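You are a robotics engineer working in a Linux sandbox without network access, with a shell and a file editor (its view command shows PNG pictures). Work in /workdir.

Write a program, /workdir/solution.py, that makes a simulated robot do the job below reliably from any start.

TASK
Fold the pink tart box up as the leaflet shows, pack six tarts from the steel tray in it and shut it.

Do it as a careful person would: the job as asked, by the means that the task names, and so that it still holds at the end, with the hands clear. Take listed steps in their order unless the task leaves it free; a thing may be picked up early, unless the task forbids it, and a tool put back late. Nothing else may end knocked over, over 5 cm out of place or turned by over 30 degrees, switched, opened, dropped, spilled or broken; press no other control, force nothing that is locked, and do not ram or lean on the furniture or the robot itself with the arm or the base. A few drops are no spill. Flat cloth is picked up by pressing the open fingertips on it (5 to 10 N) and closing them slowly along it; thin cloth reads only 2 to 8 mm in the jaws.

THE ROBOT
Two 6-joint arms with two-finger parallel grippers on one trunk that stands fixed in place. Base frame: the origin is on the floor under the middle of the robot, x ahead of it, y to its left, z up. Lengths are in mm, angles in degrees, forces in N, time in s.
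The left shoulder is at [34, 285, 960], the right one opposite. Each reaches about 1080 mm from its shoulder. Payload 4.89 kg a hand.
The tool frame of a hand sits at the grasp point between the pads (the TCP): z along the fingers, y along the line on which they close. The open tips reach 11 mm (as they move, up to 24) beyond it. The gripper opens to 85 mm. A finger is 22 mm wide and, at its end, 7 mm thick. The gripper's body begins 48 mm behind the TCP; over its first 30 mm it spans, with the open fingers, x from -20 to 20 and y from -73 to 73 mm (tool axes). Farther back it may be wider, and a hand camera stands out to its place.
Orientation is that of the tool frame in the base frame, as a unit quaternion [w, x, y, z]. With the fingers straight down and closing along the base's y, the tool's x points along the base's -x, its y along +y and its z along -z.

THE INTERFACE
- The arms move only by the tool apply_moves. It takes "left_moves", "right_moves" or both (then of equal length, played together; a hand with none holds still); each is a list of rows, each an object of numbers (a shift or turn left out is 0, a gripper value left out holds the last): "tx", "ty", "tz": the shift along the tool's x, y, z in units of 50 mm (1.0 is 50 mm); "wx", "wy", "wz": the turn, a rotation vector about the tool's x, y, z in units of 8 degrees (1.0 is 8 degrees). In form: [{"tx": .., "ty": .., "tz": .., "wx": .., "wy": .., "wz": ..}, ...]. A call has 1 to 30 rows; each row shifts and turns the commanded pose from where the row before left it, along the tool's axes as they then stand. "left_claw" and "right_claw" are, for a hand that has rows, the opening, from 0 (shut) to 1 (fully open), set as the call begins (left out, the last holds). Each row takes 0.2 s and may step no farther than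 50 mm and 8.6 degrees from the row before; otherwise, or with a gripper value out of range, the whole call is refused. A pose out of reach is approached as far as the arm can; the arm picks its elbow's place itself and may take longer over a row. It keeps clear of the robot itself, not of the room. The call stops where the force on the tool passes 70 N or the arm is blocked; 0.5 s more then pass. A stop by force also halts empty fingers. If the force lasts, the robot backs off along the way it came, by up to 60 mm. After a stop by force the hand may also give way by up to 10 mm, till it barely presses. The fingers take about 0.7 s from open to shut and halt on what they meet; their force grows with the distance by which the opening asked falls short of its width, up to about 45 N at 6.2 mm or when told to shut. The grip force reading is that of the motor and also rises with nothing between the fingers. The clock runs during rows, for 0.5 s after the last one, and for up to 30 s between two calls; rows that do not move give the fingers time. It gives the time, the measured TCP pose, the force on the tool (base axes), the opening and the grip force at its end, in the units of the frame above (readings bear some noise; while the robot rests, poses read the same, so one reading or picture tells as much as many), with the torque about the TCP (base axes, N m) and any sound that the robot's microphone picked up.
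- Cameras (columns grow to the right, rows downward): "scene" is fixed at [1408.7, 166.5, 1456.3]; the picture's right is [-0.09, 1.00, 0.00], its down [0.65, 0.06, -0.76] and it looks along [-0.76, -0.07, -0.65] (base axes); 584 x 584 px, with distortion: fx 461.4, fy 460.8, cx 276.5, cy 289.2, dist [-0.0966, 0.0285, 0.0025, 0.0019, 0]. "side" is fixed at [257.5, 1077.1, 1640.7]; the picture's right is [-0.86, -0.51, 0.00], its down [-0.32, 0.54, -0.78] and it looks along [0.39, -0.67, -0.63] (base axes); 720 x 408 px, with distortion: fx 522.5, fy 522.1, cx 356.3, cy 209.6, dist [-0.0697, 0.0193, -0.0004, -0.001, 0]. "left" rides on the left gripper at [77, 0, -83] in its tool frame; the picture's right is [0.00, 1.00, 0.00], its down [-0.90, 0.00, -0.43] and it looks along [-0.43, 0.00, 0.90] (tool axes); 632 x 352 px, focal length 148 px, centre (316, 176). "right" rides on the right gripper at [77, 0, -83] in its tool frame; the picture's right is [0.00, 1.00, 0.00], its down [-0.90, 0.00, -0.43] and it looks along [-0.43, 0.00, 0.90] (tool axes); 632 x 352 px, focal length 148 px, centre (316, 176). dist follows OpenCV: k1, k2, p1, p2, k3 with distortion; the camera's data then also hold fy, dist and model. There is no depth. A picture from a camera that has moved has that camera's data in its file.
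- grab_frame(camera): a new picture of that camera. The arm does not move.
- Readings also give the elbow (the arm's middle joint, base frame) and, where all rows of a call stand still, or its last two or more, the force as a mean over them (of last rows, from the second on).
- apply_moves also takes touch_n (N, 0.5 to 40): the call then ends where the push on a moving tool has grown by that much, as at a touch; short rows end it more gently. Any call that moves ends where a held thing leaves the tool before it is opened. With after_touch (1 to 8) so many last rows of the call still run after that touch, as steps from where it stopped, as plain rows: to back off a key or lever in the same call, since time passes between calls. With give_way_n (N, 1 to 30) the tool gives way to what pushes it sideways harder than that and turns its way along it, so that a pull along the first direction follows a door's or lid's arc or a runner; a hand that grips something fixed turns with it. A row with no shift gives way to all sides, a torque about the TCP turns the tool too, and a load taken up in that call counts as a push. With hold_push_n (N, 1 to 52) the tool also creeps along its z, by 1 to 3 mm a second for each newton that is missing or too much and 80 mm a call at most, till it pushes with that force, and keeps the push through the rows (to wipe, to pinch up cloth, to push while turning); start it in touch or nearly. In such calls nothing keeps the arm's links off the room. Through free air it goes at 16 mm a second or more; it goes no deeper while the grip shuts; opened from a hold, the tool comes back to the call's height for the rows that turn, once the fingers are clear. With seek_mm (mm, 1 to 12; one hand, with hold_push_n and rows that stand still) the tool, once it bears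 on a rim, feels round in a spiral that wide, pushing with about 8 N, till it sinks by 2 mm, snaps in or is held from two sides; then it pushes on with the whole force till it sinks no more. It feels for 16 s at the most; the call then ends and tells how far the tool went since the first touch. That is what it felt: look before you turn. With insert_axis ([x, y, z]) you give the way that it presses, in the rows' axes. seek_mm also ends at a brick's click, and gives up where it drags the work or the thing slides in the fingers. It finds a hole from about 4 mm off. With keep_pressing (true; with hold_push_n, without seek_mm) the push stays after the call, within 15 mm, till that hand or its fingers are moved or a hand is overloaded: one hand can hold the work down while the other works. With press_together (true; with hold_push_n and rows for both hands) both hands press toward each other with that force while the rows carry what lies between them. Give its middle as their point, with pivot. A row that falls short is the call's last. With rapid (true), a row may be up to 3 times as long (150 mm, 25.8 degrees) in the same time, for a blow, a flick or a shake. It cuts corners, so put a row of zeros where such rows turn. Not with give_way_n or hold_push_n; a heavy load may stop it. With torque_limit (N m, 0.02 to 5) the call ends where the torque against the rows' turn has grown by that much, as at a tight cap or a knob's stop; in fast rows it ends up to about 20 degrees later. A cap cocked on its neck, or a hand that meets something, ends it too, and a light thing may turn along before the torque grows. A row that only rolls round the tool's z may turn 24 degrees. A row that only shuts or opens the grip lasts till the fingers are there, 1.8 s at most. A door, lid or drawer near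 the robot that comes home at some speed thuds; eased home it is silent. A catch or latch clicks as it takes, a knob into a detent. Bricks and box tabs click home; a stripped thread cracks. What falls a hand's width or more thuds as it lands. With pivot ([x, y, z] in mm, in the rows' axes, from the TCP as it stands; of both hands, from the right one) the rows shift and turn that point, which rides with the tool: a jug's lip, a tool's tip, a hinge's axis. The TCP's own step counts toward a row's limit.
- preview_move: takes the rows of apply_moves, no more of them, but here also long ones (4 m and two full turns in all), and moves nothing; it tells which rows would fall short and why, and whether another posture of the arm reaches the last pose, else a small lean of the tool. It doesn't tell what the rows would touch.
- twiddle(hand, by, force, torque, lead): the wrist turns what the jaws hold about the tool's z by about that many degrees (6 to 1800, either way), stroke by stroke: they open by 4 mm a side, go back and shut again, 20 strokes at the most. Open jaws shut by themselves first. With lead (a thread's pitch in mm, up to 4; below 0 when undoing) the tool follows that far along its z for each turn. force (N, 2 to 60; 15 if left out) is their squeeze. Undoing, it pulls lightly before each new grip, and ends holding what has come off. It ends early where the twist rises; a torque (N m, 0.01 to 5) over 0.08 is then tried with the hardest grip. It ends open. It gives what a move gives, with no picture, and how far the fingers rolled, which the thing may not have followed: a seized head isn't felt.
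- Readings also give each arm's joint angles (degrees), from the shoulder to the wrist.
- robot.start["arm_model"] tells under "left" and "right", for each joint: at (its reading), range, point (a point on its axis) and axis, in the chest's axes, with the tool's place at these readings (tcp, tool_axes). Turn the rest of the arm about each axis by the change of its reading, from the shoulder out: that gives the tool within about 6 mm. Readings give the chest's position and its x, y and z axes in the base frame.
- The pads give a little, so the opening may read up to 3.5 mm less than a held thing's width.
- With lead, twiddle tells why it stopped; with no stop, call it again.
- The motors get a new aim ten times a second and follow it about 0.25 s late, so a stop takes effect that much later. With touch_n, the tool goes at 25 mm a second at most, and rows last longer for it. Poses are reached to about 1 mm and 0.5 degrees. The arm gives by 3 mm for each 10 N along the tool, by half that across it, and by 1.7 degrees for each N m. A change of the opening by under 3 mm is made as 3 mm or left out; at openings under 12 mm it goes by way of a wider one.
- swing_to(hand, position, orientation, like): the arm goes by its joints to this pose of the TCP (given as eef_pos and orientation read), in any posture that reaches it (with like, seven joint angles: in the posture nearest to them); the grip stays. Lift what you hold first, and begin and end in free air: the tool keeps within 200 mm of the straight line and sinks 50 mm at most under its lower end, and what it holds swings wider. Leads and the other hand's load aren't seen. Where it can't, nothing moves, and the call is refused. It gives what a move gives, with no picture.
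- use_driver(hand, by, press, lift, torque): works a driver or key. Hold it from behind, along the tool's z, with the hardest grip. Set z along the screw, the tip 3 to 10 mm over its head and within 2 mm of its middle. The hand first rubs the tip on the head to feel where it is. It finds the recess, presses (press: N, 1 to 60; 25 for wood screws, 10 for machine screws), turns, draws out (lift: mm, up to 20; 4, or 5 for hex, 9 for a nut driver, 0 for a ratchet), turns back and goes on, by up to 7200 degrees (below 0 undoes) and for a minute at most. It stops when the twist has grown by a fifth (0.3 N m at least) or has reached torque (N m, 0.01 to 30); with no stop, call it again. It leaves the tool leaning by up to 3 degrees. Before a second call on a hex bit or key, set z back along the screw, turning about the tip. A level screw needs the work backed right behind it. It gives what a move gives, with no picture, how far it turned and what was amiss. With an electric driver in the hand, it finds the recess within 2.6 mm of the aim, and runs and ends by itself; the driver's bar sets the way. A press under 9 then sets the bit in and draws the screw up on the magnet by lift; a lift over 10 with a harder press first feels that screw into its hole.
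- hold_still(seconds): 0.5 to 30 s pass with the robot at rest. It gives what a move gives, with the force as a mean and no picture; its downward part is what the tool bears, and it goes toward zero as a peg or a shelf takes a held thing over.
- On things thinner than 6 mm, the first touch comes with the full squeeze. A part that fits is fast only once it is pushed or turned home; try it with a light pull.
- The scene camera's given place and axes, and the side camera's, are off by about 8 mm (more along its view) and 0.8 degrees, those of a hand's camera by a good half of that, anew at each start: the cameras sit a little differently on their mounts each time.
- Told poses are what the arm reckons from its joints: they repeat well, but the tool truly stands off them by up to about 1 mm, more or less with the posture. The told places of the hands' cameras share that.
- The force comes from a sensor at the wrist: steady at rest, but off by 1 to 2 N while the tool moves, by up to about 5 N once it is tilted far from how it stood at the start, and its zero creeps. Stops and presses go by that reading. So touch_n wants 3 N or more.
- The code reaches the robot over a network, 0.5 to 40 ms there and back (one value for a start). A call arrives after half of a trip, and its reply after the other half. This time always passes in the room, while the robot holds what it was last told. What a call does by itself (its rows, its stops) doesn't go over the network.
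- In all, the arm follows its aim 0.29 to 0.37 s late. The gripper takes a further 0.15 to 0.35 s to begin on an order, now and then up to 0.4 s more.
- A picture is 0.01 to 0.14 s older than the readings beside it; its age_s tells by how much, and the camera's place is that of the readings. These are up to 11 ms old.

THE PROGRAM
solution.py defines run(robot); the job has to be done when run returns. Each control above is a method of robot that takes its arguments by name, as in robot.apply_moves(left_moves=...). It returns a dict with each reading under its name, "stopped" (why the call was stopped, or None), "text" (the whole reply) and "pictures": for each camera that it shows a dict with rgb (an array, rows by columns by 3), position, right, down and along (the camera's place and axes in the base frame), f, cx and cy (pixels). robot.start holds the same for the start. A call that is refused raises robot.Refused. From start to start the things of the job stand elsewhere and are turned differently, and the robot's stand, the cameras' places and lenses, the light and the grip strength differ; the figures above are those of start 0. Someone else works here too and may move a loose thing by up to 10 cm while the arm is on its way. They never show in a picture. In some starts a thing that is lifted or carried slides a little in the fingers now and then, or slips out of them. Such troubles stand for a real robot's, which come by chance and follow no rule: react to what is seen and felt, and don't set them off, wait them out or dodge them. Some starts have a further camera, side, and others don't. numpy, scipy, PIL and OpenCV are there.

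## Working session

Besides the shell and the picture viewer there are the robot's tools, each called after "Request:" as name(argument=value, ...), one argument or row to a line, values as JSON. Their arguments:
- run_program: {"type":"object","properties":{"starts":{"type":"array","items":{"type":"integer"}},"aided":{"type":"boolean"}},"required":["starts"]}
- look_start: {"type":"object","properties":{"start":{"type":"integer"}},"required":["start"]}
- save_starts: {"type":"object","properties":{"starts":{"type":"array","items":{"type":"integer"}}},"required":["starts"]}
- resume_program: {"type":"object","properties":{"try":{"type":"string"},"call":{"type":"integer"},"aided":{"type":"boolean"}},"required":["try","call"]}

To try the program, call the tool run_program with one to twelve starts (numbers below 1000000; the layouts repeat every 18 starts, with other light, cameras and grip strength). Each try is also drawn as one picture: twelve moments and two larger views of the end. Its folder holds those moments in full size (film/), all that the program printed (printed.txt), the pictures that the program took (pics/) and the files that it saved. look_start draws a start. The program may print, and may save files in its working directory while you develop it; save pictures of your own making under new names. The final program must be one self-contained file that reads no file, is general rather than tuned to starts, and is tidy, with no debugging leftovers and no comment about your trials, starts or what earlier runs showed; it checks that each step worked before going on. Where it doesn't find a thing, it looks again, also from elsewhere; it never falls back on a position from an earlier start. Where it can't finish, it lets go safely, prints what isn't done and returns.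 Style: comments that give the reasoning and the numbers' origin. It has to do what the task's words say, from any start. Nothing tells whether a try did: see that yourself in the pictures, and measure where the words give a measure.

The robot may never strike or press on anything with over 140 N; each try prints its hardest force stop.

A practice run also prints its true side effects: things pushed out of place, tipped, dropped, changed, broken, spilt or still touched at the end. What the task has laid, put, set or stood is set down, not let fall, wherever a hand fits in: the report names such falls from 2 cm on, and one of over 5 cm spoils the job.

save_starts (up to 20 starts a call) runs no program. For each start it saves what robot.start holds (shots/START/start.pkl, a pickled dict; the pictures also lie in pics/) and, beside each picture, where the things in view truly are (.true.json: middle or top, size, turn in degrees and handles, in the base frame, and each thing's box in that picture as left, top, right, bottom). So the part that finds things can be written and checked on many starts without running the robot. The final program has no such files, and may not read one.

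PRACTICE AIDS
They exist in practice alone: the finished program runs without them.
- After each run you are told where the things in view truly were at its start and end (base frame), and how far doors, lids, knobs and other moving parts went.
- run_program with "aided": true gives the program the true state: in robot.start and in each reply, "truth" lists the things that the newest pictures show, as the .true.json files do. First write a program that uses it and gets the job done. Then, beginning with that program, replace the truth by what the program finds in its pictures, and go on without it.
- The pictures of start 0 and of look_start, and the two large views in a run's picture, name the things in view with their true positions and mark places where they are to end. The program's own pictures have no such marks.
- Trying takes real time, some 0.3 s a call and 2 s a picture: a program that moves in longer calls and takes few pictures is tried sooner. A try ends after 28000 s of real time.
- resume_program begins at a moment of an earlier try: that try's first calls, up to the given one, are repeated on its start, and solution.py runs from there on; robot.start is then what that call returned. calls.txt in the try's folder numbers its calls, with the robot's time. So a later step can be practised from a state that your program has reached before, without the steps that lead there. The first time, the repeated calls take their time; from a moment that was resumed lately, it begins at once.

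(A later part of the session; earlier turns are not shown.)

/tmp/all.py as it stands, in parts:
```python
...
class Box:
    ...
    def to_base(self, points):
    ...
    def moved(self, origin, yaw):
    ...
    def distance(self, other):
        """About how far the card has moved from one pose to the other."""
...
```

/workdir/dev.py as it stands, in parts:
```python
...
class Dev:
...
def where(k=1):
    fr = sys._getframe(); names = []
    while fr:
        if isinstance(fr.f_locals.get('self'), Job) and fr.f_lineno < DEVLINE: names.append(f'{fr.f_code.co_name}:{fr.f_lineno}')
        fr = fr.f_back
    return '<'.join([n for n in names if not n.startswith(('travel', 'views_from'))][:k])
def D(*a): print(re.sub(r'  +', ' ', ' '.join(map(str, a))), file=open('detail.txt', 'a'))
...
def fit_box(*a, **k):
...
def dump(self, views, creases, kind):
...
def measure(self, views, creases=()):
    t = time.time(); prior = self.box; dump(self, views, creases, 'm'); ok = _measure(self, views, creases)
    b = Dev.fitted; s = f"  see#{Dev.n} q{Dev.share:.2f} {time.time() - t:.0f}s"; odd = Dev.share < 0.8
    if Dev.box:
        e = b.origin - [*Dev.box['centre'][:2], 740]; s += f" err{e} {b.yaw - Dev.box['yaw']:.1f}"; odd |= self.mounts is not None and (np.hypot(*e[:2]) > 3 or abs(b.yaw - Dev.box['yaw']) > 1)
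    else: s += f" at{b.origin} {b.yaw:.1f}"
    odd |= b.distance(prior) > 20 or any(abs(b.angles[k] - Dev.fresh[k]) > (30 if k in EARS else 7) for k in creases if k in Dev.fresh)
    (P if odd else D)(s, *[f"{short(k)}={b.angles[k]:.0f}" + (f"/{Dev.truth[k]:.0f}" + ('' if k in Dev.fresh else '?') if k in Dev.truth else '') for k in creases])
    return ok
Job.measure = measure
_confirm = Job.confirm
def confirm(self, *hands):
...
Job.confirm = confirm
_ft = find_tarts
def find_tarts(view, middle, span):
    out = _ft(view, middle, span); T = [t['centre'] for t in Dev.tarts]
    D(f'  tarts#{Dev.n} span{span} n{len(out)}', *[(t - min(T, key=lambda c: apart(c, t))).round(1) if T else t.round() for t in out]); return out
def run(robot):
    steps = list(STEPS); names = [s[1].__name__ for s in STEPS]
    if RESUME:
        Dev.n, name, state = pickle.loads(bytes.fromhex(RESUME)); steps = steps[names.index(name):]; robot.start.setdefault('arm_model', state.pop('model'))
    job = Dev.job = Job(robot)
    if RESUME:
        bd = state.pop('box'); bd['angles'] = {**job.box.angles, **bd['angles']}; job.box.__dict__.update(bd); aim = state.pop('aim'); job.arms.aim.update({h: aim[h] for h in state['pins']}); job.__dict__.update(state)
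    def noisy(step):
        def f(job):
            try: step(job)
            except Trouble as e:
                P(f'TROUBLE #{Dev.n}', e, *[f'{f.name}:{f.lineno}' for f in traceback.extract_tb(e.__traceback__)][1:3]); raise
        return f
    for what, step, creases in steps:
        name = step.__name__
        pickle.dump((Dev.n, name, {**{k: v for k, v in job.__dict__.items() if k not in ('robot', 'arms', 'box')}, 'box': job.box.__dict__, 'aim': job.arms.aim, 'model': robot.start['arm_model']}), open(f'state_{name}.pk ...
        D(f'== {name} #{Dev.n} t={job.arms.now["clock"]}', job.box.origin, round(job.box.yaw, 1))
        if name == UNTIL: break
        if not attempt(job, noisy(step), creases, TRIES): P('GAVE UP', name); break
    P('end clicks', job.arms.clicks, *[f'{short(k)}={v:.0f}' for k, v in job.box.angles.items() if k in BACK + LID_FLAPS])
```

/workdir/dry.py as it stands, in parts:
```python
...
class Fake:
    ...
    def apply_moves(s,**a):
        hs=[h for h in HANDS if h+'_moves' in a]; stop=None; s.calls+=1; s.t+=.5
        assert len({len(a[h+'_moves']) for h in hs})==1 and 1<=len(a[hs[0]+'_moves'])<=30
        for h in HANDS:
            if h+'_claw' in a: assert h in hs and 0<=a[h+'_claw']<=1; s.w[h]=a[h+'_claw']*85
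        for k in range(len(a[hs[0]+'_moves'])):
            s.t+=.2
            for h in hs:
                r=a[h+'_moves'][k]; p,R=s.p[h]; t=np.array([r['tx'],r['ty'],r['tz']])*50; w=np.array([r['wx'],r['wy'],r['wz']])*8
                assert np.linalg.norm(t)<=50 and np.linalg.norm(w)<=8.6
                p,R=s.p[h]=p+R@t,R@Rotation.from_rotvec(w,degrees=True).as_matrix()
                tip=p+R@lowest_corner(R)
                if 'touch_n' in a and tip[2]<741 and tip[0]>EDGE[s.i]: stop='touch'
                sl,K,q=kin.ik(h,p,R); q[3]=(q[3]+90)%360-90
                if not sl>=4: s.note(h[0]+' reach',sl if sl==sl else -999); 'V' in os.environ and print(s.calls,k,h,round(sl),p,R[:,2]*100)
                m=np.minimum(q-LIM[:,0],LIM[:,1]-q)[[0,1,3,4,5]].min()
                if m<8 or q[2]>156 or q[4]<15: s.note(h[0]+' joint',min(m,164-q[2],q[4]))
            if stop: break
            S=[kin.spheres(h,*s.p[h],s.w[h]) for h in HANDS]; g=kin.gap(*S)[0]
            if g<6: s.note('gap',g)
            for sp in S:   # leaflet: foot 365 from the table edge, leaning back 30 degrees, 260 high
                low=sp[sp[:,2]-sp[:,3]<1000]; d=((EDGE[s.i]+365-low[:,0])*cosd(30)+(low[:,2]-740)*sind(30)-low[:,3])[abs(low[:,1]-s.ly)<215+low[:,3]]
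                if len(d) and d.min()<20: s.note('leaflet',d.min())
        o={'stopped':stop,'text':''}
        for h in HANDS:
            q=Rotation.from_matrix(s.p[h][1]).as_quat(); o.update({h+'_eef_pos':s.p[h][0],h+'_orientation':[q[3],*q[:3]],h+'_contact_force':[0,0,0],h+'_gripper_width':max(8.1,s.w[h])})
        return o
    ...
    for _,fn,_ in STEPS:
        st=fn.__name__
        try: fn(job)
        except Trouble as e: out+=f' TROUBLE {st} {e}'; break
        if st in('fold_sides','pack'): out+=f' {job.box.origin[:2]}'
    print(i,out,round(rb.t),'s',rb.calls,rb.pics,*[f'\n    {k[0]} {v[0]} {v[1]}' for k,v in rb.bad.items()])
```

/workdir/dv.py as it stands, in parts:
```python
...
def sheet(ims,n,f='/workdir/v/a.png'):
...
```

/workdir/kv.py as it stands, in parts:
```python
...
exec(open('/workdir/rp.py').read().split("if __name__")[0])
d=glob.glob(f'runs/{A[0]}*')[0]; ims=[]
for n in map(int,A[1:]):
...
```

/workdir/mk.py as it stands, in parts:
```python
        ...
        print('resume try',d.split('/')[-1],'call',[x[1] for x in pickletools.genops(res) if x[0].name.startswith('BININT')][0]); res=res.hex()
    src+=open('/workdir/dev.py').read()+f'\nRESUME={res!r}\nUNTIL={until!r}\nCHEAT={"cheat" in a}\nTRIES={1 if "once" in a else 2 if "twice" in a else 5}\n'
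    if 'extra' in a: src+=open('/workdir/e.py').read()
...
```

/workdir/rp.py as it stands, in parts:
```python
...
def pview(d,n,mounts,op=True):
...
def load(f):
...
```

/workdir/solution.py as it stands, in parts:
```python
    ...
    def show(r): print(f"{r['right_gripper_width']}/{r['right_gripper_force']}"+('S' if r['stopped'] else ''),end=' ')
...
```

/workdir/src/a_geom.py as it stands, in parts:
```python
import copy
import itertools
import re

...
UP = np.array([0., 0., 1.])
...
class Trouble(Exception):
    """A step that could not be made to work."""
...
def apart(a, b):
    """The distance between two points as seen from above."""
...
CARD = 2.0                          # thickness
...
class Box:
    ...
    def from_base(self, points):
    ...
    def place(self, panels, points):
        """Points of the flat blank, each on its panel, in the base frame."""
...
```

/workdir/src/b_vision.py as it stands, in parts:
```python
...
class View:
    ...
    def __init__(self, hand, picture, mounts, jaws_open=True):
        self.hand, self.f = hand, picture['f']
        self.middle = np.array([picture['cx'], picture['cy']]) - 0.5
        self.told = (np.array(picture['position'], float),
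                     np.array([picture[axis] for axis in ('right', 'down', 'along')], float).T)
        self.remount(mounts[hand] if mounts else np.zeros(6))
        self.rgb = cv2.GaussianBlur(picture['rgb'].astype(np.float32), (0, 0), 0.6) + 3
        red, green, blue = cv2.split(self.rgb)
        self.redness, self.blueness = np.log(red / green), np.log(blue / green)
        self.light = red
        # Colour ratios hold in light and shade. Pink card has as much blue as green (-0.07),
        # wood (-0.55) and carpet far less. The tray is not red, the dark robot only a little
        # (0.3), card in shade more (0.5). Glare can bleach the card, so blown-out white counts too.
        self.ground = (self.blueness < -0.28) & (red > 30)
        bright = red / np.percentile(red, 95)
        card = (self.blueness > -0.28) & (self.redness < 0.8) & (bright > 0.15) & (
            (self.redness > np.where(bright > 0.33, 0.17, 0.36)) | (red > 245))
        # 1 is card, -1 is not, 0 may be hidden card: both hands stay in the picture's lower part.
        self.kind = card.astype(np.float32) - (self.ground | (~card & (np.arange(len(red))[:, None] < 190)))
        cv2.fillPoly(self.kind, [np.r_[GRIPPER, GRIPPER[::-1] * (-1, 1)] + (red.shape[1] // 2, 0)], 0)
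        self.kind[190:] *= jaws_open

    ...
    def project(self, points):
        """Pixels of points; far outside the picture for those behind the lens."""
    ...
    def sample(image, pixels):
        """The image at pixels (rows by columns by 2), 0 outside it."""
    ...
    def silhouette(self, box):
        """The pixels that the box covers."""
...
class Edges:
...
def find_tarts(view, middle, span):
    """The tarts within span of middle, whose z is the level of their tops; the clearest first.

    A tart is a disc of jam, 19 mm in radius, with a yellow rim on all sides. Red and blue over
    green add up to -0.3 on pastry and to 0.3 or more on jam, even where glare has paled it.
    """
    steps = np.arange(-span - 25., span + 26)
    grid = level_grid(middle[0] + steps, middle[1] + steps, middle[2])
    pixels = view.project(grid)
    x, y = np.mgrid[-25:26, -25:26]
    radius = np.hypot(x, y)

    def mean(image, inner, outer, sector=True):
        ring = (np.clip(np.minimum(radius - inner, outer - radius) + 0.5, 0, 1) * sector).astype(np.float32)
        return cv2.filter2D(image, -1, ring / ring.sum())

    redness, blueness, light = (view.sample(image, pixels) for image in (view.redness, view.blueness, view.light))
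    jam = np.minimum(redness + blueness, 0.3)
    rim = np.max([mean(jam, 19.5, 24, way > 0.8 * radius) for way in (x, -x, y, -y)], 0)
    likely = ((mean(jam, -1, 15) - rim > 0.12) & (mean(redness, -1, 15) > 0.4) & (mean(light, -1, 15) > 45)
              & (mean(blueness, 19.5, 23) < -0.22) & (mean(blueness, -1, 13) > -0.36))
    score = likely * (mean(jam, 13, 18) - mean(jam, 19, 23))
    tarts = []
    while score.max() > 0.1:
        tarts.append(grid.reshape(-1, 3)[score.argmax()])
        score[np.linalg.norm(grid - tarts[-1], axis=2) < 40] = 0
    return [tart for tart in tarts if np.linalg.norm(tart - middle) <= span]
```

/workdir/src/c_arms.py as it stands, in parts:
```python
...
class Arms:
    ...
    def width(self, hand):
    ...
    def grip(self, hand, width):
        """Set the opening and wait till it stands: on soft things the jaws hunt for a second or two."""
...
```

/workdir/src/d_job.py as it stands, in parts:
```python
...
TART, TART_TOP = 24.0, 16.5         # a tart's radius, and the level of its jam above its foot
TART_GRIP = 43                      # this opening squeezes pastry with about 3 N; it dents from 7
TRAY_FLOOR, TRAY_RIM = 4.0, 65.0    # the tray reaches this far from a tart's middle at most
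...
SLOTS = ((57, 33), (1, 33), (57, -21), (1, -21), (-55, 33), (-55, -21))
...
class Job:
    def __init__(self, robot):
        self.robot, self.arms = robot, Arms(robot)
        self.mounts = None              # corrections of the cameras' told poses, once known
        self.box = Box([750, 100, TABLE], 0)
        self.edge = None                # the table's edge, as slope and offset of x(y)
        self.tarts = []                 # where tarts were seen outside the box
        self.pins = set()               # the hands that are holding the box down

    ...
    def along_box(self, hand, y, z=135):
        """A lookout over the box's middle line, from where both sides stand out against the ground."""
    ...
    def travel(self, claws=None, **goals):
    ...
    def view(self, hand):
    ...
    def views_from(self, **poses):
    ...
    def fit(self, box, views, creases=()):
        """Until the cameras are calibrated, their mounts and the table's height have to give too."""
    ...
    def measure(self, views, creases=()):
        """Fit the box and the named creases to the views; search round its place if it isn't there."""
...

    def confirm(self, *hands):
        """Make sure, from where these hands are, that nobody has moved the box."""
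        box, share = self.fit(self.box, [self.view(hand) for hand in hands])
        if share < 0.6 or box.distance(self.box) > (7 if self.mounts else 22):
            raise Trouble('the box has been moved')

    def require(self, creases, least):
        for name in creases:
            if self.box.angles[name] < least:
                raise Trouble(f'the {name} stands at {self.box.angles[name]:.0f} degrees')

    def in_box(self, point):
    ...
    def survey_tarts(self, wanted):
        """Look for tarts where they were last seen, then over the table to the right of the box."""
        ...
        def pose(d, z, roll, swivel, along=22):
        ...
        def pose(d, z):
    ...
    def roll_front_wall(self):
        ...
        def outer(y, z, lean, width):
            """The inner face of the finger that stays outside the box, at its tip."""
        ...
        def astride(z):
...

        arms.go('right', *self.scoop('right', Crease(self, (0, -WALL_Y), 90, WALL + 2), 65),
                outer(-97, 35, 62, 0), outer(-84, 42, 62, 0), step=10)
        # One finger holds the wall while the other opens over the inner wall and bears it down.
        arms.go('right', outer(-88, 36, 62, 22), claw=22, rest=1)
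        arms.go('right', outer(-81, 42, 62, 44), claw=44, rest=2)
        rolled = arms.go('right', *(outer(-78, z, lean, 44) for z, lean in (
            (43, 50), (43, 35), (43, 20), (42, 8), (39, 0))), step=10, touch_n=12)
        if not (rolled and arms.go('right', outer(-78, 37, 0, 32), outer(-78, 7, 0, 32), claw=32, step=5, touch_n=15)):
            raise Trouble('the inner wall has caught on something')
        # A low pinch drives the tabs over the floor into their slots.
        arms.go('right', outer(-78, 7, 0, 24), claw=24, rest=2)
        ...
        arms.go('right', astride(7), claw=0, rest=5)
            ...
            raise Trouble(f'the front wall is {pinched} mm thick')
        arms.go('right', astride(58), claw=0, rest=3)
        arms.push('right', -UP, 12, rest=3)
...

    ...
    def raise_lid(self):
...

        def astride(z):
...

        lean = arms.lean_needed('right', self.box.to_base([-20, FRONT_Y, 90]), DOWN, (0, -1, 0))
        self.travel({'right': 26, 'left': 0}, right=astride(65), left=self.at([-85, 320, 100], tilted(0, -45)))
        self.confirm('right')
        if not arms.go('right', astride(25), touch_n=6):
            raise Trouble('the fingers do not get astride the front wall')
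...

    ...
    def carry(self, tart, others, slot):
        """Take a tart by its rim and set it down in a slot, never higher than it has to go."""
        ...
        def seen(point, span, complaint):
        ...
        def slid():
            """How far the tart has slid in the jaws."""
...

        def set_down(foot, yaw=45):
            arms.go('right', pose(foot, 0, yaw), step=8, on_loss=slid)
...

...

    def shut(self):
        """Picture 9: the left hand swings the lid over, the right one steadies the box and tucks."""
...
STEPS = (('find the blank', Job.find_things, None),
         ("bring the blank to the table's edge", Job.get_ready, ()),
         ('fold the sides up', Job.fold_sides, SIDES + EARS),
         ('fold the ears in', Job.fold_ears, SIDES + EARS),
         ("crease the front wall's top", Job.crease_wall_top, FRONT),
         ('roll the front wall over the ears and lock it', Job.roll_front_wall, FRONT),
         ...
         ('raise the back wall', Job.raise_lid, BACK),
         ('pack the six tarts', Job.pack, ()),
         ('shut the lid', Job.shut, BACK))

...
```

Request:
resume_program(
  try="050_start3",
  call=242,
  aided=true,
)

```text
start 3: the program ran to its end; ended at 566 s after 73 calls; force stops 0; side effects: none; picture: runs/051_start3/film.png
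truly, at the start (base frame, mm): pink tart box middle [785.0, 90.0, 741.0], turned 6.0 degrees; tart middle [715.0, -335.0, 754.0], turned -143.0 degrees; pink tart box inside top [785.0, 91.0, 742.0], turned 6.0 degrees; tart middle [779.0, -290.0, 754.0], turned 171.0 degrees; tart middle [797.0, -179.0, 754.0], turned 148.0 degrees; tart middle [668.0, -270.0, 754.0], turned -120.0 degrees; tart middle [733.0, -224.0, 754.0], turned -166.0 degrees; tart middle [843.0, -244.0, 754.0], turned 125.0 degrees; pink tart box left back ear middle [648.0, 177.0, 741.0], turned to 0.0 degrees (shut 90.0, open 0.0); pink tart box left side middle [658.0, 76.0, 741.0], turned to 0.0 degrees (shut 90.0, open 0.0); pink tart box back wall middle [774.0, 191.0, 741.0], turned to -0.0 degrees (shut 90.0, open 0.0); pink tart box left lid wing middle [647.0, 279.0, 741.0], turned to 0.0 degrees (shut 90.0, open 0.0); pink tart box left front ear middle [670.0, -25.0, 741.0], turned to -0.0 degrees (shut 90.0, open 0.0); pink tart box lid middle [764.0, 288.0, 741.0], turned to 0.0 degrees (shut 90.0, open 0.0); pink tart box front wall middle [796.0, -12.0, 741.0], turned to -0.0 degrees (shut 90.0, open 0.0); pink tart box wall top middle [799.0, -41.0, 741.0], turned to -0.0 degrees (shut 90.0, open 0.0)
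truly, at the end (base frame, mm): pink tart box middle [694.0, 59.0, 741.0], turned 0.0 degrees; tart middle [749.0, 90.0, 753.0], turned 121.0 degrees; pink tart box inside top [694.0, 60.0, 742.0], turned 0.0 degrees; tart middle [779.0, -290.0, 754.0], turned 171.0 degrees; tart middle [797.0, -179.0, 754.0], turned 147.0 degrees; tart middle [668.0, -270.0, 754.0], turned -120.0 degrees; tart middle [733.0, -224.0, 754.0], turned -166.0 degrees; tart middle [715.0, -335.0, 754.0], turned -143.0 degrees; steel tray middle [756.0, -257.0, 746.0], turned 125.0 degrees; pink tart box right front ear middle [766.0, -14.0, 767.0], turned to 89.6 degrees (shut 90.0, open 0.0); pink tart box wall top middle [694.0, -14.0, 794.0], turned to 89.2 degrees (shut 90.0, open 0.0); pink tart box front wall middle [694.0, -17.0, 768.0], turned to 89.5 degrees (shut 90.0, open 0.0); pink tart box inner wall middle [694.0, -11.0, 768.0], turned to 90.0 degrees (shut 90.0, open 0.0); pink tart box right side middle [795.0, 59.0, 768.0], turned to 90.1 degrees (shut 90.0, open 0.0); pink tart box left front ear middle [622.0, -14.0, 767.0], turned to 89.6 degrees (shut 90.0, open 0.0); pink tart box lid flap middle [694.0, 292.0, 870.0], turned to 69.9 degrees (shut 90.0, open 0.0)
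truly, parts that move: pink tart box left back ear turns from 90 (shut) to 0 (open) degrees: 0 at the start, -79.8 to 165.4 on the way, 89.1 at the end; pink tart box left side turns from 90 (shut) to 0 (open) degrees: 0 at the start, -1.2 to 163.7 on the way, 90.1 at the end; pink tart box back wall turns from 90 (shut) to 0 (open) degrees: -0 at the start, -0.1 to 33.7 on the way, 33.7 at the end; pink tart box left lid wing turns from 90 (shut) to 0 (open) degrees: 0 at the start, -1.6 to 172 on the way, 93.8 at the end; pink tart box left front ear turns from 90 (shut) to 0 (open) degrees: -0 at the start, -79.8 to 165 on the way, 89.6 at the end; pink tart box lid turns from 90 (shut) to 0 (open) degrees: 0 at the start, -0.3 to 0.1 on the way, -0.3 at the end; pink tart box front wall turns from 90 (shut) to 0 (open) degrees: -0 at the start, -0.1 to 90.5 on the way, 89.5 at the end; pink tart box wall top turns from 90 (shut) to 0 (open) degrees: -0 at the start, -0 to 130.9 on the way, 89.2 at the end

claw 42: 43.2/1.1 43.2/1.5 43.2/1.8 43.2/1.6 43.2/1.0 43.2/1.0 z 778.0 43.2/1.8 55.6/0.1 
claw 42: 42.8/1.6 42.8/1.6 42.8/2.1 42.8/1.3 42.8/1.4 42.8/1.7 z 778.0 42.8/1.4 56.4/0.0 
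claw 41: 42.4/1.9 42.4/1.8 42.4/1.4 42.4/1.7 42.4/1.5 42.4/2.1 z 777.0 42.4/1.9 56.0/0.2 
claw 41: 42.0/2.2 42.0/2.3 42.0/2.1 42.0/2.1 42.0/1.7 42.0/1.3 z 778.0 42.0/2.3 56.4/0.0 
claw 40: 41.6/2.1 41.6/2.4 41.6/2.5 41.6/2.1 41.6/1.6 41.6/1.4 z 778.0 41.6/1.7 56.0/0.1 
claw 40: 41.6/2.5 41.6/2.4 41.6/2.2 41.6/2.6 41.2/2.0 41.2/2.2 z 777.0 41.2/2.4 56.0/0.0 
claw 43: 43.6/1.4 43.6/1.2 43.6/1.0 43.6/0.7 43.6/0.8 43.6/1.2 z 777.0 43.6/1.0 56.0/0.0 
claw 44: 44.8/0.5 44.4/1.0 44.8/0.5 44.4/0.3 44.4/0.6 44.4/0.0 z 778.0 44.4/0.7 56.4/0.1
```

```bash
cd /workdir
cat > mv.py <<'EOF'
# mv.py start:call ... : picture with edges | class vs silhouette, for m/c pickles of run A[0]
import sys; A=sys.argv[1:]
exec(open('/workdir/rp.py').read().split("if __name__")[0])
ims=[]
for a in A[1:]:
    s,n=a.split(':'); f=glob.glob(f'runs/{A[0]}_start{s}/[mc]{int(n):03d}.pkl')[0]; j,vs,cr,truth,tb=load(f)
    if f[-8]=='m': j.measure(vs,cr)
    b,q=j.fit(j.box,vs); print(a,round(q,2),[round(fit_box(b,[v],reaches=())[1],2) for v in vs])
    for v in vs:
        im=np.dstack([127+127*v.kind,v.silhouette(b)*255,127+127*v.kind]).astype(np.uint8)
        ims+=[cv2.resize(x[:260,130:530],None,fx=1,fy=1) for x in (np.clip(v.rgb[...,::-1],0,255).astype(np.uint8),im)]
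sheet(ims,4)
EOF
python3 mv.py 050 0:212 13:202 13:195 1:364 0:224 2:209
```

```text
0:212 0.59 [np.float64(0.59)]
13:202 0.57 [np.float64(0.57)]
13:195 0.64 [np.float64(0.6), np.float64(0.62)]
1:364 0.66 [np.float64(0.66)]
0:224 0.74 [np.float64(0.63), np.float64(0.92)]
2:209 0.73 [np.float64(0.6), np.float64(0.93)]
```

View /workdir/v/a.png

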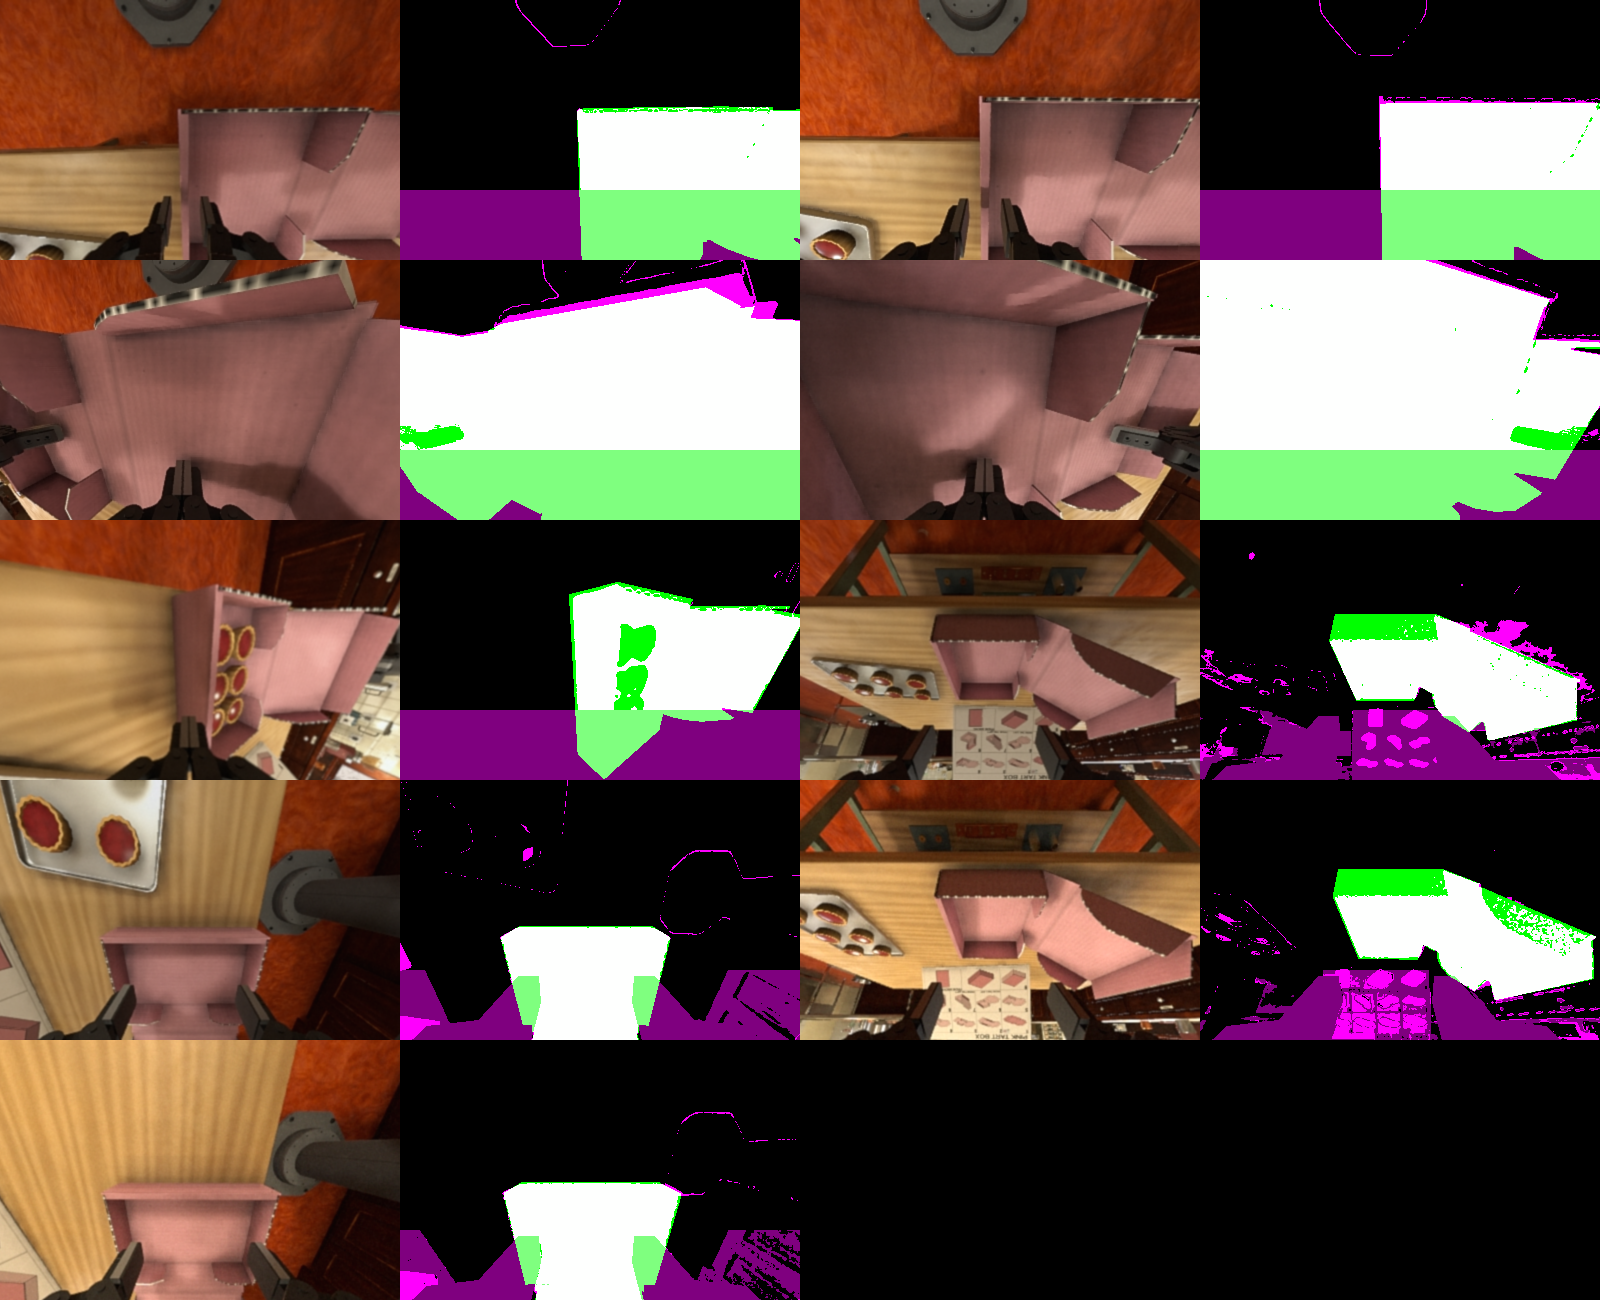

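```bash
cd /workdir && python3 - <<'EOF'
import sys; sys.argv=['x']
exec(open('/workdir/rp.py').read().split("if __name__")[0])
for s,n in(('0',224),('2',209),('13',214),('3',211)):
    j,vs,*_=load(f'runs/050_start{s}/m{n}.pkl'); v=vs[0]
    P=v.project(j.box.to_base(np.array([[[-102,y,z] for y in range(-60,61,6)] for z in range(10,45,5)])))
    Q=v.project(j.box.to_base(np.array([[[-250,y,-740] for y in range(-400,400,26)] for z in range(1)])))
    W=v.project(j.box.to_base(np.array([[[x,-100,0] for x in range(-90,90,6)] for z in range(1)])))
    print(s,*[f"{k} "+' '.join(str(np.percentile(v.sample(i,p),[5,95])) for i in(v.redness,v.blueness,v.light/np.percentile(v.light,95))) for k,p in(('side',P),('wood',W))])
EOF
```

```text
0 side [0.64 0.71] [-0.38 -0.3 ] [0.28 0.38] wood [0.25 0.37] [-0.48 -0.11] [0.66 0.83]
2 side [0.65 0.73] [-0.46 -0.33] [0.31 0.38] wood [0.28 0.38] [-0.56 -0.2 ] [0.65 0.92]
13 side [0.62 0.66] [-0.35 -0.26] [0.34 0.38] wood [0.22 0.45] [-0.45 -0.05] [0.48 0.85]
3 side [0.65 0.72] [-0.35 -0.26] [0.36 0.42] wood [0.28 0.56] [-0.51 -0.09] [0.48 0.93]
```

```bash
cd /workdir && cat > ev.py <<'EOF'
# ev.py RUNS...: statistics of measure/confirm replays by kind
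import sys; A=sys.argv[1:]
exec(open('/workdir/rp.py').read().split("if __name__")[0])
from multiprocessing import Pool
def one(f):
    j,vs,cr,truth,tb=load(f); n=int(f[-7:-4]); q=[]; F=j.fit; prior=j.box; j.fit=lambda *a:(q.append(F(*a)),q[-1])[1]
    L=[l for l in open(os.path.dirname(f)+'/detail.txt') if f'confirm#{n} ' in l]
    if f[-8]=='m': j.measure(vs,cr); k='m'+str(len(vs))+''.join(map(short,cr))[:6]+('' if j.mounts else 'U')+('L' if not cr and j.box.angles['back wall']>15 else '')
    else: j.fit(j.box,vs); k='c '+L[0].split()[1].split(':')[0]+('' if j.mounts else 'U')+(L[0].split()[1][-4:] if 'carry' in L[0] else '')+('F' if j.box.angles['near side']>15 else '')
    b,s=q[-1]; e=[*(b.origin[:2]-tb['centre'][:2]),b.yaw-tb['yaw']] if tb else [0,0,0]
    return k,f,s,b.distance(prior),e
fs=[f for a in A for f in sorted(glob.glob(f'runs/{a}*/[mc][0-9]*.pkl'))]
with Pool(2) as p: R=p.map(one,fs)
np.set_printoptions(precision=1)
for k in sorted({r[0] for r in R}):
    r=[x for x in R if x[0]==k]; w=min(r,key=lambda x:x[2]); e=np.array([x[4] for x in r])
    print(f'{k:18} n{len(r)} q {w[2]:.2f}/{np.median([x[2] for x in r]):.2f} ({w[1][5:-4]}) dmax {max(x[3] for x in r):.1f} mean{e.mean(0)} max{abs(e).max(0)}')
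EOF
cat > /tmp/p.py <<'EOF'
s=open('/workdir/src/b_vision.py').read()
old=s[s.index("        # Colour ratios hold"):s.index("        # 1 is card, -1")]
new='''        # Colour ratios hold in light and shade. Pink card has as much blue as green (-0.07), less
        # only where the red floor lights it; wood (-0.55) and floor have far less. The tray is not
        # red, the dark robot a little (0.3), card in shade more (0.5). Glare bleaches card to white.
        pink = self.blueness > np.minimum(-0.28, 0.22 - self.redness)
        self.ground = ~pink & (red > 30)
        bright = red / np.percentile(red, 95)
        card = pink & (self.redness < 0.8) & (bright > 0.15) & (
            (self.redness > np.where(bright > 0.33, 0.17, 0.36)) | (red > 245))
'''
s=s.replace(old,new); open('/workdir/src/b_vision.py','w').write(s)
EOF
cp src/b_vision.py /tmp/b0.py; python3 ev.py 050 > /tmp/e0.txt;  python3 /tmp/p.py; python3 ev.py 050 > /tmp/e1.txt; paste <(cut -c1-36 /tmp/e0.txt) <(cut -c22- /tmp/e1.txt) | tr -s ' '
```

```text
c carry1114F n31 q 0.05/0.71 (	1 q 0.00/0.69 (050_start2/c223) dmax 5.6 mean[-2.2 -1.1 -0.2] max[4.2 6. 1.6]
c carry1120F n31 q 0.80/0.90 (	1 q 0.63/0.89 (050_start13/c343) dmax 4.1 mean[-0.3 -1. 0.1] max[2.7 3.1 0.6]
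c carry1121F n31 q 0.31/0.57 (	1 q 0.62/0.84 (050_start13/c321) dmax 35.3 mean[-0.3 -7.9 0.5] max[ 8.7 27.5 4.9]
c dragF n12 q 0.64/0.85 (	2 q 0.62/0.84 (050_start13/c195) dmax 4.4 mean[-0.5 -0.4 -0.1] max[2.7 3.4 0.6]
c dragU n20 q 0.90/0.95 (	0 q 0.90/0.95 (050_start15/c009) dmax 5.5 mean[ 0.5 -0.3 0.1] max[3.3 4.9 0.5]
c pin n12 q 0.93/0.94 (	2 q 0.93/0.94 (050_start15/c049) dmax 1.4 mean[-0.2 -0.2 -0.1] max[1.5 0.7 0.4]
c pinF n50 q 0.82/0.90 (	0 q 0.80/0.90 (050_start15/c089) dmax 2.8 mean[-0.6 0.3 0.1] max[1.9 3. 0.7]
c raise_lidF n6 q 0.57/0.82 (0	 q 0.48/0.71 (050_start3/c181) dmax 3.1 mean[-0.3 -0.5 0. ] max[2. 1.9 0.7]
c shutF n5 q 0.66/0.76 (0	 q 0.69/0.77 (050_start1/c364) dmax 4.0 mean[-3.9 -1.5 0.2] max[4.6 2.1 0.4]
m1L n41 q 0.91/0.92 (	1 q 0.90/0.92 (050_start1/m218) dmax 2.2 mean[-1.6 -1.3 -0. ] max[2.8 3.7 0.5]
m1flap n6 q 0.85/0.88 (0	 q 0.84/0.88 (050_start2/m194) dmax 1.8 mean[-1.1 -0.7 -0.2] max[2.2 2.1 0.7]
m1fsfbe n6 q 0.93/0.95 (0	 q 0.93/0.94 (050_start2/m073) dmax 4.2 mean[-0.4 -0.4 -0.2] max[1.3 0.9 0.7]
m1fw n6 q 0.88/0.88 (0	 q 0.88/0.89 (050_start3/m168) dmax 2.3 mean[-0.8 -0.2 -0.2] max[1.4 0.5 0.6]
m1nsnbe n6 q 0.94/0.94 (0	 q 0.93/0.94 (050_start2/m062) dmax 7.2 mean[ 0. -0.4 0. ] max[1.6 1.5 0.5]
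m1nw n6 q 0.88/0.89 (0	 q 0.88/0.89 (050_start0/m189) dmax 3.3 mean[-0.3 -0.3 -0.1] max[0.9 0.6 0.6]
m2 n6 q 0.90/0.95 (0	 q 0.89/0.95 (050_start2/m100) dmax 2.9 mean[-0.3 0.3 -0. ] max[1. 1. 0.6]
m2L n4 q 0.77/0.83 (0	 q 0.90/0.94 (050_start0/m252) dmax 1.5 mean[-1.5 -0.4 0.1] max[2. 2.2 0.2]
m2U n10 q 0.95/0.95 (	0 q 0.94/0.95 (050_start0/m029) dmax 16.3 mean[-1.1 0.7 -0. ] max[3.8 3.6 0.4]
m2bwlid n11 q 0.73/0.82 (	1 q 0.90/0.97 (050_start0/m224) dmax 4.6 mean[-1.2 -0.9 0. ] max[2.3 2.4 0.5]
m2fw n6 q 0.86/0.95 (0	 q 0.85/0.94 (050_start13/m150) dmax 3.0 mean[-0.3 0. -0.1] max[0.9 1.1 0.6]
m2fwwt n1 q 0.96/0.96 (0	 q 0.95/0.95 (050_start1/m143) dmax 2.8 mean[0.6 0.4 0.1] max[0.6 0.4 0.1]
m2nsfsnb n6 q 0.94/0.95 (0	 q 0.93/0.94 (050_start15/m109) dmax 2.3 mean[-0.2 0.3 0.2] max[1.4 1.2 0.5]
m2wt n6 q 0.93/0.95 (0	 q 0.93/0.95 (050_start15/m122) dmax 5.4 mean[-0.2 -0. -0.1] max[1. 0.9 0.7]
```

```bash
cd /workdir && cat > roc.py <<'EOF'
import sys; A=sys.argv[1:]
exec(open('/workdir/rp.py').read().split("if __name__")[0])
from multiprocessing import Pool
def one(f):
    L=[l for l in open(os.path.dirname(f)+'/detail.txt') if f'confirm#{int(f[-7:-4])} ' in l][0].split()[1]
    if L in('carry:1114','carry:1121'): return []
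    j,vs,*_=load(f); rng=np.random.default_rng(abs(hash(f))%9999); out=[]
    for k in range(6):
        r=rng.uniform(20,100); a=rng.uniform(0,6.3); p=j.box.moved(j.box.origin+r*np.array([np.cos(a),np.sin(a),0]),j.box.yaw+rng.uniform(-8,8)*(k%2))
        b,q=j.fit(p,vs); out.append((L.split(':')[0]+('' if j.mounts else 'U'),r,q,b.distance(p)))
    return out
fs=[f for a in A for f in sorted(glob.glob(f'runs/{a}*/c[0-9]*.pkl'))]
with Pool(2) as p: R=sum(p.map(one,fs),[])
for k in sorted({r[0] for r in R}):
    r=np.array([x[1:] for x in R if x[0]==k]); ok=r[:,2]<(22 if 'U' in k else 10)
    print(k,len(r),{t:int((ok&(r[:,1]>t)).sum()) for t in(.3,.35,.4,.45,.5,.6)})
EOF
python3 roc.py 050
```

```text
carry 186 {0.3: 21, 0.35: 18, 0.4: 18, 0.45: 16, 0.5: 13, 0.6: 7}
drag 72 {0.3: 1, 0.35: 0, 0.4: 0, 0.45: 0, 0.5: 0, 0.6: 0}
dragU 120 {0.3: 48, 0.35: 41, 0.4: 35, 0.45: 32, 0.5: 24, 0.6: 14}
pin 372 {0.3: 3, 0.35: 2, 0.4: 0, 0.45: 0, 0.5: 0, 0.6: 0}
raise_lid 36 {0.3: 2, 0.35: 1, 0.4: 1, 0.45: 1, 0.5: 1, 0.6: 0}
shut 30 {0.3: 2, 0.35: 1, 0.4: 0, 0.45: 0, 0.5: 0, 0.6: 0}
```

```bash
cd /workdir
cat > /tmp/p.py <<'EOF'
s=open('/workdir/src/d_job.py').read()
def R(a,b):
    global s
    assert s.count(a)==1,(s.count(a),a); s=s.replace(a,b)
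def B(a,z,b):
    global s
    i=s.index(a); j=s.index(z,i); s=s[:i]+b+s[j:]
R("TART_GRIP = 43                      # this opening squeezes pastry with about 3 N; it dents from 7",
  "TART_GRIP = 42                      # this opening squeezes a tart with 1.5 N, five times its weight")
R("        self.pins = set()  ","        self.filled = []                # the slots in which a tart has been set down\n        self.pins = set()  ")
R("if share < 0.6 or box.distance(self.box) > (7 if self.mounts else 22):","if share < 0.4 or box.distance(self.box) > (10 if self.mounts else 22):")
R("right=astride(65), left","right=astride(95), left")
R("        if not arms.go('right', astride(25), touch_n=6):","        arms.go('right', astride(65))\n        if not arms.go('right', astride(25), touch_n=6):")
B("        if not (rolled and arms.go(","        arms.go('right', astride(58), claw=0, rest=3)",'''        for _ in range(3):
            if not (rolled and arms.go('right', outer(-78, 37, 0, 32), outer(-78, 7, 0, 32),
                                       claw=32, step=8, touch_n=15)):
                raise Trouble('the inner wall has caught on something')
            # A low pinch drives the tabs over the floor to their slots; each clicks as it drops in.
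            arms.go('right', outer(-78, 7, 0, 24), claw=24, rest=2)
            arms.go('right', astride(7), claw=16, step=5, rest=3)
            arms.go('right', astride(7), claw=0, rest=5)
            home = 5 < arms.width('right') < 10.5       # wall, ear and inner wall lie flat on each other
            arms.go('right', *[astride(7)] * 4, astride(70), claw=32, step=20)
            if home and arms.clicks >= 2:
                break
        if not home:
            raise Trouble('the inner wall is not home')
''')
B("        def set_down(foot, yaw=45):","    def shut(self):",'''        def bear(*path, **options):
            return arms.go('right', *path, on_loss=slid, **options)

        def set_down(foot, yaw=45):
            arms.go('right', pose(foot, 0, yaw), step=8)
            arms.go('right', *[pose(foot, 0, yaw)] * 3, pose(foot, 27, yaw), pose(foot, 72, yaw), claw=52, step=25)

        self.travel({'right': 56}, right=pose(tart - TART_TOP * UP, 52, yaw))
        foot = seen(tart, 25, 'the tart is no longer there') - TART_TOP * UP
        arms.go('right', pose(foot, 25, yaw))
        if not arms.go('right', pose(foot, 0, yaw), touch_n=4):
            raise Trouble('the fingers have met something beside the tart')
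        arms.grip('right', TART_GRIP)
        bear(pose(foot, 26, yaw), step=13)
        slid()
        middle = box.to_base([0, -25, CARD])
        if not self.in_box(tart):
            gate = box.to_base([0, -112, CARD])
            z = 28 if box.from_base(tart)[1] < -112 else 60     # from beside the box, over its walls
            bear(pose(foot, z, yaw), pose(gate, z), pose(gate, 60), pose(middle, 60), step=30)
            if not self.unmoved('right'):
                bear(pose(foot, 60, yaw), pose(foot, 26, yaw), step=30)
                set_down(foot, yaw)
                raise Trouble('the box has been moved')
        bear(pose(target, 27), step=20)
        target = target - slid()
        bear(pose(target, 24))
        set_down(target)

    def survey_packed(self):
        """The tarts in the box; from a second place too if one that was set down doesn't show."""
        packed = []
        for y, z in ((-50, 135), (-15, 175)):
            views = self.views_from(right=self.along_box('right', y, z))
            if not self.measure(views):
                raise Trouble('the box is not to be seen')
            packed += [tart for tart in find_tarts(views[0], self.box.to_base([0, 0, CARD + 1 + TART_TOP]), 125)
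                       if self.in_box(tart) and all(apart(tart, other) > 40 for other in packed)]
            if len(packed) >= len(self.filled):
                break
        return packed

    def pack(self, count):
        """Fill so many slots. A tart that has fallen or slid into the box is set down properly first."""
        for _ in range(len(SLOTS)):
            packed = self.survey_packed()
            spots = [self.box.from_base(tart) for tart in packed]
            # Within 6 mm of its slot a tart leaves room for its neighbours and the lid's wings and flap.
            self.filled = [slot for slot in self.filled if any(apart(slot, spot) < 6 for spot in spots)]
            strays = [k for k, spot in enumerate(spots) if all(apart(slot, spot) >= 6 for slot in self.filled)]
            if strays:
                tart, spot = packed.pop(strays[0]), spots.pop(strays[0])
                slots = sorted(SLOTS, key=lambda slot: apart(slot, spot))
            elif len(packed) >= count:
                return
            else:
                self.survey_tarts(len(SLOTS) - len(packed))
                if not self.tarts:
                    raise Trouble('no tart is to be seen')
                tart, slots = max(self.tarts, key=lambda tart: apart(tart, self.arms.shoulders['right'])), SLOTS
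            free = [slot for slot in slots if all(apart(slot, spot) > 2 * TART - 2 for spot in spots)]
            if not free:
                raise Trouble('no place in the box is free')
            self.carry(tart, [other for other in packed + self.tarts if apart(other, tart) > TART], free[0])
            self.filled.append(free[0])
        raise Trouble('the tarts do not stay in their places')

''')
B("    def confirm(self, *hands):","    def require(",'''    def unmoved(self, *hands):
        """Whether the box is still in its place, as seen from where these hands are."""
        box, share = self.fit(self.box, [self.view(hand) for hand in hands])
        return share > 0.4 and box.distance(self.box) < (10 if self.mounts else 22)

    def confirm(self, *hands):
        if not self.unmoved(*hands):
            raise Trouble('the box has been moved')

''')
R("         ('pack the six tarts', Job.pack, ()),\n","         *((f'pack tart {count}', functools.partial(Job.pack, count=count), ()) for count in range(1, len(SLOTS) + 1)),\n")
open('/workdir/src/d_job.py','w').write(s)
s=open('/workdir/src/a_geom.py').read(); R("import itertools\n","import functools\nimport itertools\n"); open('/workdir/src/a_geom.py','w').write(s)
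s=open('/workdir/dev.py').read()
B("_confirm = Job.confirm","_ft = find_tarts",'''_unmoved = Job.unmoved
def unmoved(self, *hands):
    F = self.fit; self.fit = lambda box, views: (dump(self, views, (), 'c'), F(box, views))[1]
    ok = _unmoved(self, *hands); del self.fit; d = Dev.fitted.distance(self.box)
    (P if Dev.share < 0.55 or d > (6 if self.mounts else 15) else D)(f'  confirm#{Dev.n} {where()} q{Dev.share:.2f} d{d:.1f}')
    return ok
Job.unmoved = unmoved
''')
R("('travel', 'views_from')","('travel', 'views_from', 'confirm', 'bear')")
R("names = [s[1].__name__ for s in STEPS]","nm = lambda f: getattr(f, '__name__', None) or f'pack{f.keywords[\"count\"]}'; names = [nm(s[1]) for s in STEPS]")
R("name = step.__name__","name = nm(step)")
R("np.hypot(*e[:2]) > 3 or","np.hypot(*e[:2]) > 4.5 or")
open('/workdir/dev.py','w').write(s)
s=open('/workdir/dry.py').read(); R("st=fn.__name__","st=getattr(fn,'__name__','p')"); R("('fold_sides','pack')","('fold_sides','shut')"); R("o={'stopped':stop,'text':''}","o={'stopped':stop,'text':'heard: click'}"); open('/workdir/dry.py','w').write(s)
EOF
python3 /tmp/p.py; python3 dry.py | grep -v "^[0-9]*  \[.*\] 4[0-9][0-9] s [0-9]* [0-9]* $"; cat > t14.py <<'EOF'
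# false / missed tarts over all survey pictures of runs, for a given light limit
import sys; A=sys.argv[1:]
exec(open('/workdir/rp.py').read().split("if __name__")[0])
src=open('src/b_vision.py').read(); src=src[src.index('def find_tarts'):]
F={}
for lim in (45,25,15): exec(src.replace('15) > 45',f'15) > {lim}').replace('def find_tarts','def ft')); F[lim]=ft
for d in sorted(glob.glob(f'runs/{A[0]}*')):
    j=load(sorted(glob.glob(d+'/m*.pkl'))[-1])[0]; out=''
    for l in open(d+'/detail.txt'):
        m=re.match(r' ?tarts#(\d+) span(300|125)',l)
        if m and int(m[1]):
            v=pview(d,int(m[1]),j.mounts); c=np.r_[v.place[:2]+(77,0),760.5] if m[2]=='300' else j.box.to_base([0,0,19.5])
            n=[len(f(v,c,int(m[2]))) for f in F.values()]
            if len(set(n))>1: out+=f' {m[1]}:{n}'
    print(d,out)
EOF
python3 t14.py 050
```

```text
0  [599. 170.] [648.  70.] 460 s 232 84
1  [646. 130.] [695.  60.] 457 s 231 84
2  [596. 130.] [645.  60.] 459 s 231 84
3  [643. 130.] [692.  60.] 458 s 231 84
4  [693. 290.] [742. 190.] 477 s 239 91
5  [596. 130.] [645.  60.] 457 s 231 84
6  [638. 130.] [687.  60.] 462 s 232 84
7  [641. 130.] [690.  60.] 460 s 231 84
8  [594. 130.] [643.  60.] 462 s 232 84
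9  [644. 130.] [693.  60.] 460 s 232 84
10  [641. 130.] [690.  60.] 458 s 231 84
11  [550. 130.] [599.  60.] 463 s 232 84
12  [641. 130.] [690.  60.] 459 s 232 84
13  [546. 130.] [595.  60.] 460 s 232 84
14  [693. 130.] [742.  60.] 462 s 231 84
    r reach 4 bring_to_edge:802<get_ready:825
16  [646. 130.] [695.  60.] 464 s 232 84
17  [593. 210.] [642. 110.] 476 s 239 91
runs/050_start0 
runs/050_start1 
runs/050_start13 
runs/050_start15 
runs/050_start2 
runs/050_start3 
```

```bash
cd /workdir && sed -i 's/mean(light, -1, 15) > 45/mean(light, -1, 15) > 22/' src/b_vision.py && python3 - <<'EOF'
import sys; sys.argv=['x']
exec(open('/workdir/rp.py').read().split("if __name__")[0])
d='runs/050_start0'; j=load(d+'/m252.pkl')[0]
print(find_tarts(pview(d,246,j.mounts,False),j.box.to_base([57,33,19.5]),11))
EOF
python3 mk.py
```

```text
[]
```

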